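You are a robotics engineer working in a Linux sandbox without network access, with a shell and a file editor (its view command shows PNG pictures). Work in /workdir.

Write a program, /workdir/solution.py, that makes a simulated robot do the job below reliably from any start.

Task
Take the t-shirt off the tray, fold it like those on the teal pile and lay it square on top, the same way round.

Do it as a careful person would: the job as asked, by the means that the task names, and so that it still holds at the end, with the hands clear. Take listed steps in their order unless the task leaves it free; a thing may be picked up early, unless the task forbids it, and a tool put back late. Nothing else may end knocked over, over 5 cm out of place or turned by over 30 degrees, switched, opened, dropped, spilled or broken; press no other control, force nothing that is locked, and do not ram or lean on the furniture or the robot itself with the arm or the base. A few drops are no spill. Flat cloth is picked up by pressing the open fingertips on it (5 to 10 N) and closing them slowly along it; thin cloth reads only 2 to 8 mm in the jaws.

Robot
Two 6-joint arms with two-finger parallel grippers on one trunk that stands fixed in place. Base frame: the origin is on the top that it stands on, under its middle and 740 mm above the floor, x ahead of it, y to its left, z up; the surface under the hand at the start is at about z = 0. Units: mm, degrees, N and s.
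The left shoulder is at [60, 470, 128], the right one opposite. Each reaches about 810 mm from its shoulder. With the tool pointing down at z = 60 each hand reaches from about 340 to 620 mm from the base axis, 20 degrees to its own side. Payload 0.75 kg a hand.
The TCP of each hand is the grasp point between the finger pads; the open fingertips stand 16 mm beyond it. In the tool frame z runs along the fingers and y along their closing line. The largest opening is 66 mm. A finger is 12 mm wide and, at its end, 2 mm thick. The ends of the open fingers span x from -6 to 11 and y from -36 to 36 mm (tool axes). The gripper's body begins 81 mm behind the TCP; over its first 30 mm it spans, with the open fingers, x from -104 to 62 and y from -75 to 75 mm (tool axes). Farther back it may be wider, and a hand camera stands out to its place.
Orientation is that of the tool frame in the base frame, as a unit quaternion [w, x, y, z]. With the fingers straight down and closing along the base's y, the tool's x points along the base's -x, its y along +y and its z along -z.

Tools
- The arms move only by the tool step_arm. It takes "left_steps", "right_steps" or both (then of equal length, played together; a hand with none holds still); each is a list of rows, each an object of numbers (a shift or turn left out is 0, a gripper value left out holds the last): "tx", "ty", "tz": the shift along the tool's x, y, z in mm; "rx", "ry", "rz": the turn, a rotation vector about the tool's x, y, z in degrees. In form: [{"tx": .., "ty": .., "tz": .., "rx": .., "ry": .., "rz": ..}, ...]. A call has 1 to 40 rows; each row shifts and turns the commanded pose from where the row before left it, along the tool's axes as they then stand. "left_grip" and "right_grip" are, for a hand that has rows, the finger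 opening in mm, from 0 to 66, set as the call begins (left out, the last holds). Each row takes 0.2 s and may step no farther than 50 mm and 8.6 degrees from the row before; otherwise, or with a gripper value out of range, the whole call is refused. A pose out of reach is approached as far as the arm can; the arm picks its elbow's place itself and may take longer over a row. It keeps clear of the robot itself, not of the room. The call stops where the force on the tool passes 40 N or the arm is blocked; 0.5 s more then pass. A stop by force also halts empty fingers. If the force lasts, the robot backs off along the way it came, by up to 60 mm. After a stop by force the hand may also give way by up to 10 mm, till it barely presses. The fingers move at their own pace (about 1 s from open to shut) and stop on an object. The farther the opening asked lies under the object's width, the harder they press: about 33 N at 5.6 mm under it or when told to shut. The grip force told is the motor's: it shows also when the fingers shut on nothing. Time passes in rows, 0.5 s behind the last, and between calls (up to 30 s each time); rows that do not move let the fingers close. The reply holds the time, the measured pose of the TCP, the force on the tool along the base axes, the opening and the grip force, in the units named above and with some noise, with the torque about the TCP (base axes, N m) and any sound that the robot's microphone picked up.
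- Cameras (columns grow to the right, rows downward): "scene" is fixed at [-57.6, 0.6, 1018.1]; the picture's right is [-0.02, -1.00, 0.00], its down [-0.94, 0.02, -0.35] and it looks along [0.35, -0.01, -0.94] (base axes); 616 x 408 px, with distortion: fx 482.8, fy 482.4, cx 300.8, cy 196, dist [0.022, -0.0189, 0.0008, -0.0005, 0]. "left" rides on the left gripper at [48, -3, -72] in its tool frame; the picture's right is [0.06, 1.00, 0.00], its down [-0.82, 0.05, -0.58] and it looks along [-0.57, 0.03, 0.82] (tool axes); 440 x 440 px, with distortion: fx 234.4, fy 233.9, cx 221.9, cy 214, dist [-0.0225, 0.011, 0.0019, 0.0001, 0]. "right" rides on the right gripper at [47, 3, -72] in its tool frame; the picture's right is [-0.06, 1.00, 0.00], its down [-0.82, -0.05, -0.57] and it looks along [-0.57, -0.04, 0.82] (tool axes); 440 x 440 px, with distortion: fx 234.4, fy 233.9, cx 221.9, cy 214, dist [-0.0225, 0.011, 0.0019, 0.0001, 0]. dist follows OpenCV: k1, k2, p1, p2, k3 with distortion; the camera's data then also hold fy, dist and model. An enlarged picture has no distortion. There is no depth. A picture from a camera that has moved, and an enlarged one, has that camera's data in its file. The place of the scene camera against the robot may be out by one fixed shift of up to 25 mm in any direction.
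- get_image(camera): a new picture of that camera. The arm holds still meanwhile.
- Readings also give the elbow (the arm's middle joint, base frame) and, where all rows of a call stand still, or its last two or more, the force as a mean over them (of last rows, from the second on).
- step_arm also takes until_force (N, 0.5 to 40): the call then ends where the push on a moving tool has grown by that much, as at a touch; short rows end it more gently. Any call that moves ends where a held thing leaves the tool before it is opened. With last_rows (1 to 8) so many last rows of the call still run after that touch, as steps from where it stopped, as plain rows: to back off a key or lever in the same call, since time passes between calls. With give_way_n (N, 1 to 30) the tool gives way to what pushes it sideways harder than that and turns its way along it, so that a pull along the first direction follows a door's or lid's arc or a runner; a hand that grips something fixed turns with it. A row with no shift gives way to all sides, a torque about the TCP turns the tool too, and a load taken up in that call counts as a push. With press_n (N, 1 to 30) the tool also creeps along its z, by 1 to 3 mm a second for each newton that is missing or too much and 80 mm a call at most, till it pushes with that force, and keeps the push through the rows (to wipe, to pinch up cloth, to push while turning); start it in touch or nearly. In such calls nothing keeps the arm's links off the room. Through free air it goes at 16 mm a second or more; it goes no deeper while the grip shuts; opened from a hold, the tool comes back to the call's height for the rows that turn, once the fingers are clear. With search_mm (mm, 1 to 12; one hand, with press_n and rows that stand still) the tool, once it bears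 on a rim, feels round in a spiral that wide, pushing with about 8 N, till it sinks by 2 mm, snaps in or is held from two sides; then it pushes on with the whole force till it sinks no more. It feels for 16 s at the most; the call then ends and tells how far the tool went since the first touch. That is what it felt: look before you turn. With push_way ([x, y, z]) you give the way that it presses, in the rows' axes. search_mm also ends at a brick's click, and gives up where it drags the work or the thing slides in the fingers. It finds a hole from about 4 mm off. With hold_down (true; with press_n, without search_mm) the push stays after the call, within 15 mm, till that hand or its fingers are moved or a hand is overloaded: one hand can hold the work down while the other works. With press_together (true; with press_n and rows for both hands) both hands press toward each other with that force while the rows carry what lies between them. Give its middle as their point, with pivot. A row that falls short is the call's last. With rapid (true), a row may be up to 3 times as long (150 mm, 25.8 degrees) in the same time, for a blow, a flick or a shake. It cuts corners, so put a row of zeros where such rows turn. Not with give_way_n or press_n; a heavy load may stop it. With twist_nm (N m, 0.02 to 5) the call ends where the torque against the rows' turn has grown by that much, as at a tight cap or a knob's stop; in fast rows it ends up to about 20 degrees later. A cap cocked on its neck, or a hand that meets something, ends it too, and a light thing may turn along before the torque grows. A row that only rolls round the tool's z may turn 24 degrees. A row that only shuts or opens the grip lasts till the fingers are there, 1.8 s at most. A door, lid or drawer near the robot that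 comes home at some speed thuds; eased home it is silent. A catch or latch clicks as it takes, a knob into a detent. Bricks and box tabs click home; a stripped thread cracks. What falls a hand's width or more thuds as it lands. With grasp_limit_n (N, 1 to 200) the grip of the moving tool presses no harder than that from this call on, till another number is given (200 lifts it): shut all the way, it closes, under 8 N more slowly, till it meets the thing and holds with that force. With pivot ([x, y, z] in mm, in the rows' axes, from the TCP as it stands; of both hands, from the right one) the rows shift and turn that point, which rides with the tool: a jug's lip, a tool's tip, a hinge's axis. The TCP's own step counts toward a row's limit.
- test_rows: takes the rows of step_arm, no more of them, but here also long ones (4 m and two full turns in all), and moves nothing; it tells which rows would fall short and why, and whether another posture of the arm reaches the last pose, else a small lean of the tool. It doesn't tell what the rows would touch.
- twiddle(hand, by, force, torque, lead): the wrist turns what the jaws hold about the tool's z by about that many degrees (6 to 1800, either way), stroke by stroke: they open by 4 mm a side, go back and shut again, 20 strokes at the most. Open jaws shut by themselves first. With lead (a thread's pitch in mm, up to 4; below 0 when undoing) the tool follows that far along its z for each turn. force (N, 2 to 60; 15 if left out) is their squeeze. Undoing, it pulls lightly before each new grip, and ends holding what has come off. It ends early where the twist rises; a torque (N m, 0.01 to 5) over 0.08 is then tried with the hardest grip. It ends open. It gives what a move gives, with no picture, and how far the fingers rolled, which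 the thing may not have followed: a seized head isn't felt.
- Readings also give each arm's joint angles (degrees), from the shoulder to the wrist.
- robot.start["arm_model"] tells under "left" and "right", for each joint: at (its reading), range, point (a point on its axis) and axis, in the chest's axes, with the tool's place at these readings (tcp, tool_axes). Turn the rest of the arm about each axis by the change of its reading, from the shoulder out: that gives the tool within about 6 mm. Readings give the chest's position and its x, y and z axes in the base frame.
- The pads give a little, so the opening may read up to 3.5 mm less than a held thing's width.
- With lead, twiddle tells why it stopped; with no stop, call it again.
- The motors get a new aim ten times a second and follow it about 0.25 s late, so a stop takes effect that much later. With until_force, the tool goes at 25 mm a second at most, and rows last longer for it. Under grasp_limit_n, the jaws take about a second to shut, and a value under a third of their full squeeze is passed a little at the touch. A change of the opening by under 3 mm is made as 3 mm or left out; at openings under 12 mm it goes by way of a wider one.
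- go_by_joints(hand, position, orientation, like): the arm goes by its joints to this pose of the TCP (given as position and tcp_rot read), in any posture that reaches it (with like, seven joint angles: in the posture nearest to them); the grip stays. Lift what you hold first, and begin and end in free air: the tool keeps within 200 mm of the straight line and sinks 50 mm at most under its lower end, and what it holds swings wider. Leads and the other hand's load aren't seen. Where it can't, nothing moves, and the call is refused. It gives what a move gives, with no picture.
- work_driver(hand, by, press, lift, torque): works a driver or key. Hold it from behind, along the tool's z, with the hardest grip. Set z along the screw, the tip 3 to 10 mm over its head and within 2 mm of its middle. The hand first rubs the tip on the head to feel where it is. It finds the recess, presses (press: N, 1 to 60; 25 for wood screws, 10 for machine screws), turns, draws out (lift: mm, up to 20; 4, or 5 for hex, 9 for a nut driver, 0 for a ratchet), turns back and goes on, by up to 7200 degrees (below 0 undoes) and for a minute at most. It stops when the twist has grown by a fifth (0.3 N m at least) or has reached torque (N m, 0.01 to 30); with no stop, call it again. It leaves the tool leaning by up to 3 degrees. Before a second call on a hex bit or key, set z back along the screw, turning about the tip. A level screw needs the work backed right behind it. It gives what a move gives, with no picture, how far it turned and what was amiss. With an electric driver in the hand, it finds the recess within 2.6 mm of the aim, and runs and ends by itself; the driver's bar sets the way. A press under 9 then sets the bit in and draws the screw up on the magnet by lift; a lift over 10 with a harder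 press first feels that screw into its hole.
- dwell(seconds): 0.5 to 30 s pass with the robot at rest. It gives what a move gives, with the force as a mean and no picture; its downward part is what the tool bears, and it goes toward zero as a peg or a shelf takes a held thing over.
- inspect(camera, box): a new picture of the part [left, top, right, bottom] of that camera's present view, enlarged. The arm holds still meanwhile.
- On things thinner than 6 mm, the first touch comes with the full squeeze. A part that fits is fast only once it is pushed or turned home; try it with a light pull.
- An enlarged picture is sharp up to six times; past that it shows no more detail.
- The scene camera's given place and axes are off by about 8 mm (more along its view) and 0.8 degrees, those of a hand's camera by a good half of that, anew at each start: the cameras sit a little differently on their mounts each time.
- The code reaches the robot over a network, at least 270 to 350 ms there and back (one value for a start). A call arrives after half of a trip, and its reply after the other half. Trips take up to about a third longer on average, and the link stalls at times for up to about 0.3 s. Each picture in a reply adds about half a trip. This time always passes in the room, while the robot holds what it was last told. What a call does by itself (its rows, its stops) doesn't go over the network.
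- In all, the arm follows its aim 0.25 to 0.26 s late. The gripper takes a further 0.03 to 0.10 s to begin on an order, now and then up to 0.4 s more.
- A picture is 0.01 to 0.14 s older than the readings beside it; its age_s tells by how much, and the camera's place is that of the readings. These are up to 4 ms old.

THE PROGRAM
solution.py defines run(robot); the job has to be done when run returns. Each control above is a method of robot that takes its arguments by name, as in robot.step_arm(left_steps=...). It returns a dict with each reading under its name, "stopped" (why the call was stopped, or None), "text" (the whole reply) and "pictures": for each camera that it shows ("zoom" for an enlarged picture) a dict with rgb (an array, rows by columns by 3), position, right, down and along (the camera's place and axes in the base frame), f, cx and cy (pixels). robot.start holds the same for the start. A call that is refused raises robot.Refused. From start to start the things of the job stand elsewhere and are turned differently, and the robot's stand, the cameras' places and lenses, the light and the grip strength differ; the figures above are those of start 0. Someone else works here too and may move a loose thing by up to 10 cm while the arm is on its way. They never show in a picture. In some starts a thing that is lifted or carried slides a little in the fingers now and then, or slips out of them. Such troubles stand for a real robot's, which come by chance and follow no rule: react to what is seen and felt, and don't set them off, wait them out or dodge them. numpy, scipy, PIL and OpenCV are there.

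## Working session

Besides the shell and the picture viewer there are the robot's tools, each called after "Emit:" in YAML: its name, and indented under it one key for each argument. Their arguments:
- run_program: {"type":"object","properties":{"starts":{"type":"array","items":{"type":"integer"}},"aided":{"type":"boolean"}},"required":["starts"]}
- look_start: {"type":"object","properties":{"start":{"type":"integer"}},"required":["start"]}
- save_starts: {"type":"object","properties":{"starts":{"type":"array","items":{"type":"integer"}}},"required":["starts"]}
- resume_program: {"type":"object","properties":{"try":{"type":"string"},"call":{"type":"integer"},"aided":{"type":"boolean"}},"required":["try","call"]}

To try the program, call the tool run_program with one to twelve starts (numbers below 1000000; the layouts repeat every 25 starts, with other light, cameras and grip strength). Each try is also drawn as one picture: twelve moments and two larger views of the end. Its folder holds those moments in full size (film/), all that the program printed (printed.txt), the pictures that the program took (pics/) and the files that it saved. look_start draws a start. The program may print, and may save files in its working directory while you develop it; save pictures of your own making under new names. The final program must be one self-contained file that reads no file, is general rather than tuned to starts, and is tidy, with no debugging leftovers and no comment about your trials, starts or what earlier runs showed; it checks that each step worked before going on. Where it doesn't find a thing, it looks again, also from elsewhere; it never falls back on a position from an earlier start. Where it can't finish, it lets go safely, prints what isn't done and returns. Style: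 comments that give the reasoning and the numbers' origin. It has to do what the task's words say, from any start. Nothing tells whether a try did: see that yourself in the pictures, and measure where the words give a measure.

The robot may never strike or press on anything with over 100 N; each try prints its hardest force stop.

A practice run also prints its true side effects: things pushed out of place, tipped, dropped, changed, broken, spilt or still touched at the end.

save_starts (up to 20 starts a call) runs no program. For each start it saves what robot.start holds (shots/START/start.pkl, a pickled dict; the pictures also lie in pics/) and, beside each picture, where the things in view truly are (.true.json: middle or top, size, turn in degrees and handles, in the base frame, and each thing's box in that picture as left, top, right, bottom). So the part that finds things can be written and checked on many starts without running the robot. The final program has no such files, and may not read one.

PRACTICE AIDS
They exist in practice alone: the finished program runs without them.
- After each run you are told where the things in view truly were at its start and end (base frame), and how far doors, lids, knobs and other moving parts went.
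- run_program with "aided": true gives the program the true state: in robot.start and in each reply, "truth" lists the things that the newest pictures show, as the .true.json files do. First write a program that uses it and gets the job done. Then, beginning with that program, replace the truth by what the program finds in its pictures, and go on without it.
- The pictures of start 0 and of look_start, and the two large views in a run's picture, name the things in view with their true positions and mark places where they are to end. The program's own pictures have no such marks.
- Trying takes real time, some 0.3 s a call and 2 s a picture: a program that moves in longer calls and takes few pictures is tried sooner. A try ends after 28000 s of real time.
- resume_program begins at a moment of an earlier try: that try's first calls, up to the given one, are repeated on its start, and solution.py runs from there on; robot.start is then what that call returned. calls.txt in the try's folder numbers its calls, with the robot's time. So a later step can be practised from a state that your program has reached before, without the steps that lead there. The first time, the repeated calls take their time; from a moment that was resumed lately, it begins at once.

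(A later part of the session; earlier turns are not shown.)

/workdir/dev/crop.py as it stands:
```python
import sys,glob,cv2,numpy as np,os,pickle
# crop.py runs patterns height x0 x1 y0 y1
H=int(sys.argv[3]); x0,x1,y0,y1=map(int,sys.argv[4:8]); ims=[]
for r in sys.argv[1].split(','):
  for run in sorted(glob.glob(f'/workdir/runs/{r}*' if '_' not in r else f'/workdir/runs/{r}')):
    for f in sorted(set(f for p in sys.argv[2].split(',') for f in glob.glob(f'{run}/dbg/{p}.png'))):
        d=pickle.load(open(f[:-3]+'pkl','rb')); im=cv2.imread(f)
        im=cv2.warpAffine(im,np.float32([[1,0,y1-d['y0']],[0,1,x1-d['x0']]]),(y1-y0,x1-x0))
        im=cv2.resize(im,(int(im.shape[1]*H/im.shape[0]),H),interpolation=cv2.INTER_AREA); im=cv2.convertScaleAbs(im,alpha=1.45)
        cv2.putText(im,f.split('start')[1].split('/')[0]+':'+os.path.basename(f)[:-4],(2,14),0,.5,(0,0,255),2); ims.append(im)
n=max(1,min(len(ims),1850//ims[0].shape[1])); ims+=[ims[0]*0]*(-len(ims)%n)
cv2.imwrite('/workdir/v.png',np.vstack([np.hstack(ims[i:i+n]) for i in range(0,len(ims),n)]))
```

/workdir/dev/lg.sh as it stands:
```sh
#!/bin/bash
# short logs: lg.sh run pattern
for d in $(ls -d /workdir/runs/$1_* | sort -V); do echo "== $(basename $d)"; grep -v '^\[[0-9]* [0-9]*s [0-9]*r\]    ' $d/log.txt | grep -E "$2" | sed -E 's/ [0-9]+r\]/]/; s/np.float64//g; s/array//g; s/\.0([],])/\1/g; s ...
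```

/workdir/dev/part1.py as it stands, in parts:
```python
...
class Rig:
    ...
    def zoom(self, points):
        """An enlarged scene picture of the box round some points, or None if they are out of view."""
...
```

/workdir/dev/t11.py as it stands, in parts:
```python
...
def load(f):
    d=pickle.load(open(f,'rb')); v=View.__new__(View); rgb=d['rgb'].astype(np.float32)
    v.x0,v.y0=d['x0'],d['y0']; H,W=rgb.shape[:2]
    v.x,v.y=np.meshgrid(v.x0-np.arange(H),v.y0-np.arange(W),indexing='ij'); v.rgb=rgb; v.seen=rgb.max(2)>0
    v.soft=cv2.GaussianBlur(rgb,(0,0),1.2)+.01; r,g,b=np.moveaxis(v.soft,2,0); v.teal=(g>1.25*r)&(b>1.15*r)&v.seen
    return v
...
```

Emit:
run_program:
  starts: [160,153,162,165,166,158]
  aided: true

```text
start 160: the program ran to its end; ended at 54 s after 31 calls; force stops 0; side effects: none; picture: runs/040_start160/film.png
truly, at the start (base frame, mm): teal t-shirt middle [298.0, -132.0, 32.0], its own corners (two of the hem, then the upper outer ends) [[408.0, -153.0, 6.0], [282.0, -74.0, 5.0], [289.0, -92.0, 24.0], [354.0, -201.0, 5.0]], the middle of its top edge [226.0, -131.0, 9.0], 21% lying open; folded teal t-shirt middle [321.0, 583.0, 31.0], turned 91.0 degrees; folded teal t-shirt middle [313.0, 578.0, 10.0], turned 89.0 degrees; laundry tray middle [295.0, -133.0, 11.0], turned 106.0 degrees
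truly, at the end (base frame, mm): teal t-shirt middle [298.0, -132.0, 32.0], its own corners (two of the hem, then the upper outer ends) [[408.0, -153.0, 6.0], [282.0, -74.0, 5.0], [289.0, -92.0, 24.0], [354.0, -201.0, 5.0]], the middle of its top edge [226.0, -131.0, 9.0], 21% lying open; folded teal t-shirt middle [321.0, 583.0, 31.0], turned 91.0 degrees; folded teal t-shirt middle [313.0, 578.0, 10.0], turned 89.0 degrees; laundry tray middle [295.0, -133.0, 11.0], turned 106.0 degrees

start 153: the program ran to its end; ended at 56 s after 31 calls; force stops 0; side effects: none; picture: runs/040_start153/film.png
truly, at the start (base frame, mm): teal t-shirt middle [271.0, -178.0, 32.0], its own corners (two of the hem, then the upper outer ends) [[347.0, -262.0, 6.0], [294.0, -122.0, 5.0], [288.0, -141.0, 24.0], [274.0, -267.0, 5.0]], the middle of its top edge [215.0, -134.0, 9.0], 21% lying open; folded teal t-shirt middle [321.0, 583.0, 31.0], turned 91.0 degrees; folded teal t-shirt middle [313.0, 578.0, 10.0], turned 89.0 degrees; laundry tray middle [268.0, -178.0, 11.0], turned 69.0 degrees
truly, at the end (base frame, mm): teal t-shirt middle [271.0, -178.0, 32.0], its own corners (two of the hem, then the upper outer ends) [[347.0, -262.0, 6.0], [294.0, -122.0, 5.0], [288.0, -141.0, 24.0], [274.0, -267.0, 5.0]], the middle of its top edge [215.0, -134.0, 9.0], 21% lying open; folded teal t-shirt middle [321.0, 583.0, 31.0], turned 91.0 degrees; folded teal t-shirt middle [313.0, 578.0, 10.0], turned 89.0 degrees

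start 162: the program ran to its end; ended at 55 s after 31 calls; force stops 0; side effects: none; picture: runs/040_start162/film.png
truly, at the start (base frame, mm): teal t-shirt middle [299.0, -127.0, 32.0], its own corners (two of the hem, then the upper outer ends) [[411.0, -143.0, 6.0], [282.0, -69.0, 5.0], [289.0, -87.0, 24.0], [358.0, -194.0, 5.0]], the middle of its top edge [228.0, -129.0, 9.0], 21% lying open; folded teal t-shirt middle [321.0, 583.0, 31.0], turned 91.0 degrees; folded teal t-shirt middle [313.0, 578.0, 10.0], turned 89.0 degrees
truly, at the end (base frame, mm): teal t-shirt middle [299.0, -127.0, 32.0], its own corners (two of the hem, then the upper outer ends) [[411.0, -143.0, 6.0], [282.0, -69.0, 5.0], [289.0, -87.0, 24.0], [358.0, -194.0, 5.0]], the middle of its top edge [228.0, -129.0, 9.0], 21% lying open; folded teal t-shirt middle [321.0, 583.0, 31.0], turned 91.0 degrees; folded teal t-shirt middle [313.0, 578.0, 10.0], turned 89.0 degrees; laundry tray middle [297.0, -128.0, 11.0], turned 108.0 degrees

start 165: the program ran to its end; ended at 56 s after 31 calls; force stops 0; side effects: none; picture: runs/040_start165/film.png
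truly, at the start (base frame, mm): teal t-shirt middle [272.0, -146.0, 32.0], its own corners (two of the hem, then the upper outer ends) [[367.0, -206.0, 6.0], [280.0, -86.0, 5.0], [279.0, -105.0, 24.0], [298.0, -231.0, 5.0]], the middle of its top edge [207.0, -118.0, 9.0], 21% lying open; folded teal t-shirt middle [321.0, 583.0, 31.0], turned 91.0 degrees; folded teal t-shirt middle [313.0, 578.0, 10.0], turned 89.0 degrees; laundry tray middle [270.0, -146.0, 11.0], turned 84.0 degrees
truly, at the end (base frame, mm): teal t-shirt middle [272.0, -146.0, 32.0], its own corners (two of the hem, then the upper outer ends) [[367.0, -206.0, 6.0], [280.0, -86.0, 5.0], [279.0, -105.0, 24.0], [298.0, -231.0, 5.0]], the middle of its top edge [207.0, -118.0, 9.0], 21% lying open; folded teal t-shirt middle [321.0, 583.0, 31.0], turned 91.0 degrees; folded teal t-shirt middle [313.0, 578.0, 10.0], turned 89.0 degrees

start 166: the program ran to its end; ended at 56 s after 31 calls; force stops 0; side effects: none; picture: runs/040_start166/film.png
truly, at the start (base frame, mm): teal t-shirt middle [292.0, -145.0, 32.0], its own corners (two of the hem, then the upper outer ends) [[373.0, -222.0, 6.0], [311.0, -87.0, 5.0], [306.0, -106.0, 24.0], [301.0, -233.0, 5.0]], the middle of its top edge [233.0, -105.0, 9.0], 21% lying open; folded teal t-shirt middle [321.0, 583.0, 31.0], turned 91.0 degrees; folded teal t-shirt middle [313.0, 578.0, 10.0], turned 89.0 degrees; laundry tray middle [289.0, -144.0, 11.0], turned 73.0 degrees
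truly, at the end (base frame, mm): teal t-shirt middle [292.0, -145.0, 32.0], its own corners (two of the hem, then the upper outer ends) [[373.0, -222.0, 6.0], [311.0, -87.0, 5.0], [306.0, -106.0, 24.0], [301.0, -233.0, 5.0]], the middle of its top edge [233.0, -105.0, 9.0], 21% lying open; folded teal t-shirt middle [321.0, 583.0, 31.0], turned 91.0 degrees; folded teal t-shirt middle [313.0, 578.0, 10.0], turned 89.0 degrees; laundry tray middle [289.0, -144.0, 11.0], turned 73.0 degrees

start 158: the program ran to its end; ended at 55 s after 31 calls; force stops 0; side effects: none; picture: runs/040_start158/film.png
truly, at the start (base frame, mm): teal t-shirt middle [284.0, -135.0, 32.0], its own corners (two of the hem, then the upper outer ends) [[394.0, -162.0, 6.0], [272.0, -76.0, 5.0], [277.0, -95.0, 24.0], [337.0, -207.0, 5.0]], the middle of its top edge [213.0, -131.0, 9.0], 21% lying open; folded teal t-shirt middle [321.0, 583.0, 31.0], turned 91.0 degrees; folded teal t-shirt middle [313.0, 578.0, 10.0], turned 89.0 degrees; laundry tray middle [282.0, -136.0, 11.0], turned 103.0 degrees
truly, at the end (base frame, mm): teal t-shirt middle [284.0, -135.0, 32.0], its own corners (two of the hem, then the upper outer ends) [[394.0, -162.0, 6.0], [272.0, -76.0, 5.0], [277.0, -95.0, 24.0], [337.0, -207.0, 5.0]], the middle of its top edge [213.0, -131.0, 9.0], 21% lying open; folded teal t-shirt middle [321.0, 583.0, 31.0], turned 91.0 degrees; folded teal t-shirt middle [313.0, 578.0, 10.0], turned 89.0 degrees
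```

```bash
cd /workdir; r=$(ls runs | tail -1 | cut -c1-3); echo $r; dev/lg.sh $r 'calib| J |Trouble' 250; python3 dev/crop.py $r '*full' 330 20 560 -560 160
```

```text
040
== 040_start153
[26 47s] calibration [0.4 0.6 0.8 0.9 0.8 0.2 0.1 0.4 0.5 0.8 0.4 0.3] [ 5.6 0.6 -19.2] [ 0.2 -0.1 -0.3 -1. 0.1 -0.2 2.2 0.8 -0. 0.4 -0.3 -0.4 -0. 0.6 -0. ]
[28 51s] J [50.7, 15.1, 0, 73.4, -0.4, 92, 1.6] model ((519.2), (92.1)) aim ((521.0), (92.0))
[29 52s] J [50.8, 22, 0, 43.2, -0.5, 115.3, 1] model ((582.6), (115.3)) aim ((582.6), (115.2))
[30 54s] J [50.9, 11.6, 0, 39.5, -0.5, 103.2, 0.9] model ((587.8), (103.2)) aim ((587.3), (102.6))
[31 56s] J [57, 29.5, 0, 39, -0.5, 49, 7.4] model ((587.9), (48.8)) aim ((587.0), (47.5))
== 040_start158
[26 46s] calibration [1.1 0.7 0.2 0.6 1.1 0.6 1.9 0.2 0.4 1.2 1.2 1. ] [-2. -6.8 -8.4] [-0.3 0.3 -0.6 0.9 -0.4 -0.7 -2.4 0.4 0. -0.6 -0.4 0.1 1. -0.7 0. ]
[28 50s] J [51.3, 14.8, 0, 73.2, -1.3, 93.1, 1.1] model ((519.6), (93.1)) aim ((522.3), (93.3))
[29 51s] J [51.6, 21.1, 0, 43.8, -1.3, 116.1, 0.7] model ((581.6), (116.0)) aim ((583.3), (116.4))
[30 53s] J [52.1, 11.4, 0, 39, -1.6, 104.5, 0.9] model ((588.1), (104.4)) aim ((587.9), (103.8))
[31 55s] J [58, 29, 0, 37.8, -1.5, 50.6, 7.2] model ((589.2), (50.3)) aim ((587.6), (48.8))
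== 040_start160
[26 45s] calibration [0.6 1.6 1.7 2.9 0.8 1. 2.9 1. 1.5 3.1] [ 36.4 -15.2 17.8] [ -0.5 -0.8 1.6 1.6 -0.4 -0.6 -3.7 -2.4 0.1 2.1 0.5 0. 2.8 -12. 0.1]
[28 49s] J [48.7, 14.1, 0, 74.1, -3.4, 103.2, 0.8] model ((516.8), (103.1)) aim ((519.9), (103.7))
[29 50s] J [48.9, 16.3, 0, 52.8, -3.4, 118.9, 0.4] model ((566.5), (118.7)) aim ((567.2), (118.8))
[30 52s] J [49.2, 10.3, 0, 41.3, -3.7, 114.3, 0.4] model ((585.1), (114.2)) aim ((585.9), (114.0))
[31 54s] J [55.3, 29.1, 0, 37.7, -3.3, 62, 6.7] model ((589.7), (61.9)) aim ((589.5), (60.4))
== 040_start162
[26 46s] calibration [0.7 0.6 0.9 0.8 1. 0.4 0.9 0.4 0.2 0.2 0.5 1. ] [ -2.5 2.5 -18.6] [-0.5 0.3 0.3 0.3 -0.2 -0.1 -2. 0.9 0. 0.3 -0.1 0. -0.5 0.2 0. ]
[28 50s] J [50.7, 14.7, 0, 73, 0.1, 92.4, 1.5] model ((519.7), (92.3)) aim ((522.1), (92.3))
[29 51s] J [50.8, 21.4, 0, 43.3, 0.1, 115.4, 1.2] model ((582.4), (115.4)) aim ((583.2), (115.5))
[30 53s] J [51.1, 11.7, 0, 39.2, -0.3, 103.7, 0.9] model ((587.9), (103.6)) aim ((587.8), (102.9))
[31 55s] J [57, 28.6, 0, 39.6, -0.1, 48.6, 7.2] model ((586.9), (48.3)) aim ((587.5), (47.8))
== 040_start165
[26 48s] calibration [0.5 0.7 0.4 0.6 0.4 0.2 1.8 0.4 0.2 0.4 1.1 0.8] [15.1 -2. -9.7] [-0.3 0.1 0.2 0.5 -0.2 -0.1 -0.7 -0.6 0. -0.4 -0.2 -0.2 2.3 -1.9 0. ]
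[28 51s] J [51.3, 14.4, 0, 73.9, -2.4, 94.1, 1] model ((517.3), (93.9)) aim ((521.3), (94.4))
[29 52s] J [51.5, 19.7, 0, 46.4, -2.5, 116, 0.9] model ((577.6), (115.9)) aim ((582.7), (117.5))
[30 54s] J [51.6, 11.3, 0, 39.6, -2.7, 105.6, 1] model ((587.8), (105.7)) aim ((587.4), (104.9))
[31 56s] J [57.7, 28.6, 0, 39.1, -2.5, 50.9, 7] model ((587.8), (50.7)) aim ((587.3), (49.9))
== 040_start166
[26 48s] calibration [0.7 0.5 0.8 1.2 0. 0.5 1.7 0.2 0.6 0.4 0.8] [ 4.8 4.3 -35.9] [ 0.1 0.2 -0.2 0.6 -0.1 0. 0.6 -0.4 0. -1.7 -0.4 -0.2 6.5 -2. -0. ]
[28 51s] J [52.6, 14.7, 0, 73.5, -6.8, 94.3, 1] model ((518.4), (94.1)) aim ((520.7), (94.4))
[29 52s] J [52.7, 21, 0, 44.4, -6.8, 117, 0.6] model ((580.7), (117.0)) aim ((582.4), (117.5))
[30 54s] J [52.7, 11.6, 0, 39.9, -6.7, 105.6, 0.6] model ((587.0), (105.5)) aim ((587.1), (104.9))
[31 56s] J [58.9, 29.1, 0, 39, -6.7, 51.2, 6.9] model ((588.2), (51.1)) aim ((587.2), (50.0))
```

View /workdir/v.png

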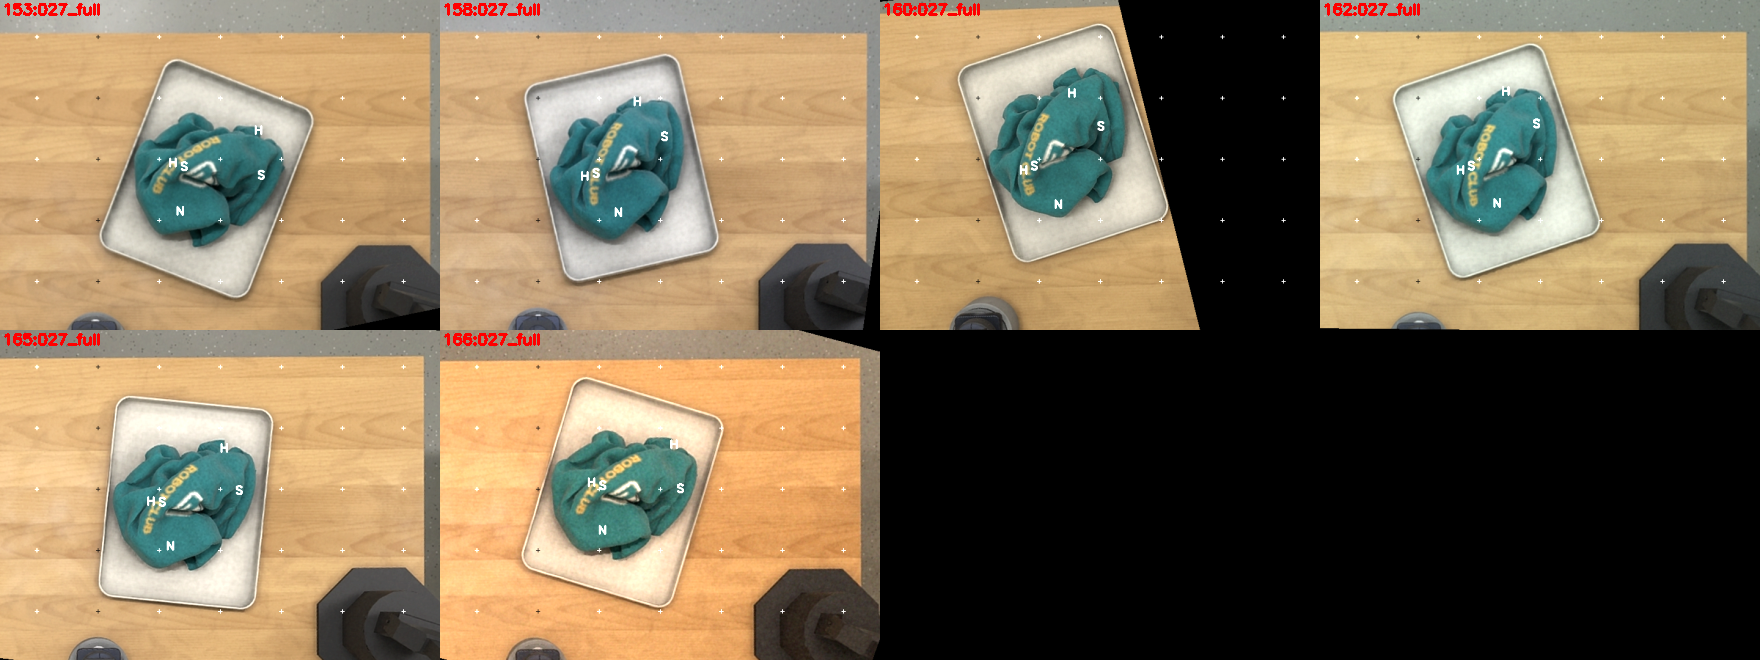

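```bash
cd /workdir; ls runs/040_start160/pics | head -40 | tr '\n' ' '; cat runs/040_start160/pics/*zoom.json | head -c 700; python3 - <<'EOF'
import glob,cv2,numpy as np,pickle
s=pickle.load(open('shots/160/start.pkl','rb'))['pictures']['scene']; print({k:v for k,v in s.items() if k!='rgb'})
fs=sorted(glob.glob('runs/040_start160/pics/*zoom.png'))[:12]
ims=[cv2.resize(cv2.imread(f),(300,300)) for f in fs]; ims+=[ims[0]*0]*(12-len(ims))
a=np.vstack([np.hstack(ims[:6]),np.hstack(ims[6:])])
b=s['rgb'][:,:,::-1]; b=cv2.copyMakeBorder(b,0,0,0,1800-b.shape[1],0)
cv2.imwrite('v.png',np.vstack([a,b]))
EOF
```

```text
000_left.json 000_left.png 000_right.json 000_right.png 000_scene.json 000_scene.png 002_zoom.json 002_zoom.png 005_zoom.json 005_zoom.png 007_zoom.json 007_zoom.png 010_zoom.json 010_zoom.png 012_zoom.json 012_zoom.png 015_zoom.json 015_zoom.png 019_zoom.json 019_zoom.png 022_zoom.json 022_zoom.png 024_zoom.json 024_zoom.png 027_zoom.json 027_zoom.png 029_zoom.json 029_zoom.png 031_zoom.json 031_zoom.png 034_zoom.json 034_zoom.png {"position": [283.5, -291.0, 1024.5], "right": [0.9768, 0.2141, 0.0], "down": [0.192, -0.876, -0.4423], "along": [-0.0947, 0.4321, -0.8968], "f": 3770.6, "cx": -477.7, "cy": 410.6, "age_s": 0.024}{"position": [283.5, -291.0, 1024.5], "right": [0.9768, 0.2141, 0.0], "down": [0.192, -0.876, -0.4423], "along": [-0.0947, 0.4321, -0.8968], "f": 3369.0, "cx": -122.8, "cy": 29.1, "age_s": 0.051}{"position": [283.5, -291.0, 1024.5], "right": [0.9768, 0.2141, 0.0], "down": [0.192, -0.876, -0.4423], "along": [-0.0947, 0.4321, -0.8968], "f": 3487.7, "cx": 150.4, "cy": 159.7, "age_s": 0.024}{"position": [283.5, -291.0, 1024.5], "right": [0.9768, 0.2141, 0.0], "down": [0.192, -0.876, -0.4423], "along": [{'position': array([ 283.5, -291. , 1024.5]),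 'right': array([0.9768, 0.2141, 0.    ]), 'down': array([ 0.192 , -0.876 , -0.4423]), 'along': array([-0.0947,  0.4321, -0.8968]), 'f': 459.0, 'cx': 300.8, 'cy': 196.0, 'fy': 458.7, 'dist': array([ 0.022 , -0.0189,  0.0008, -0.0005,  0.    ]), 'model': 'radial', 'age_s': 0.021}
```

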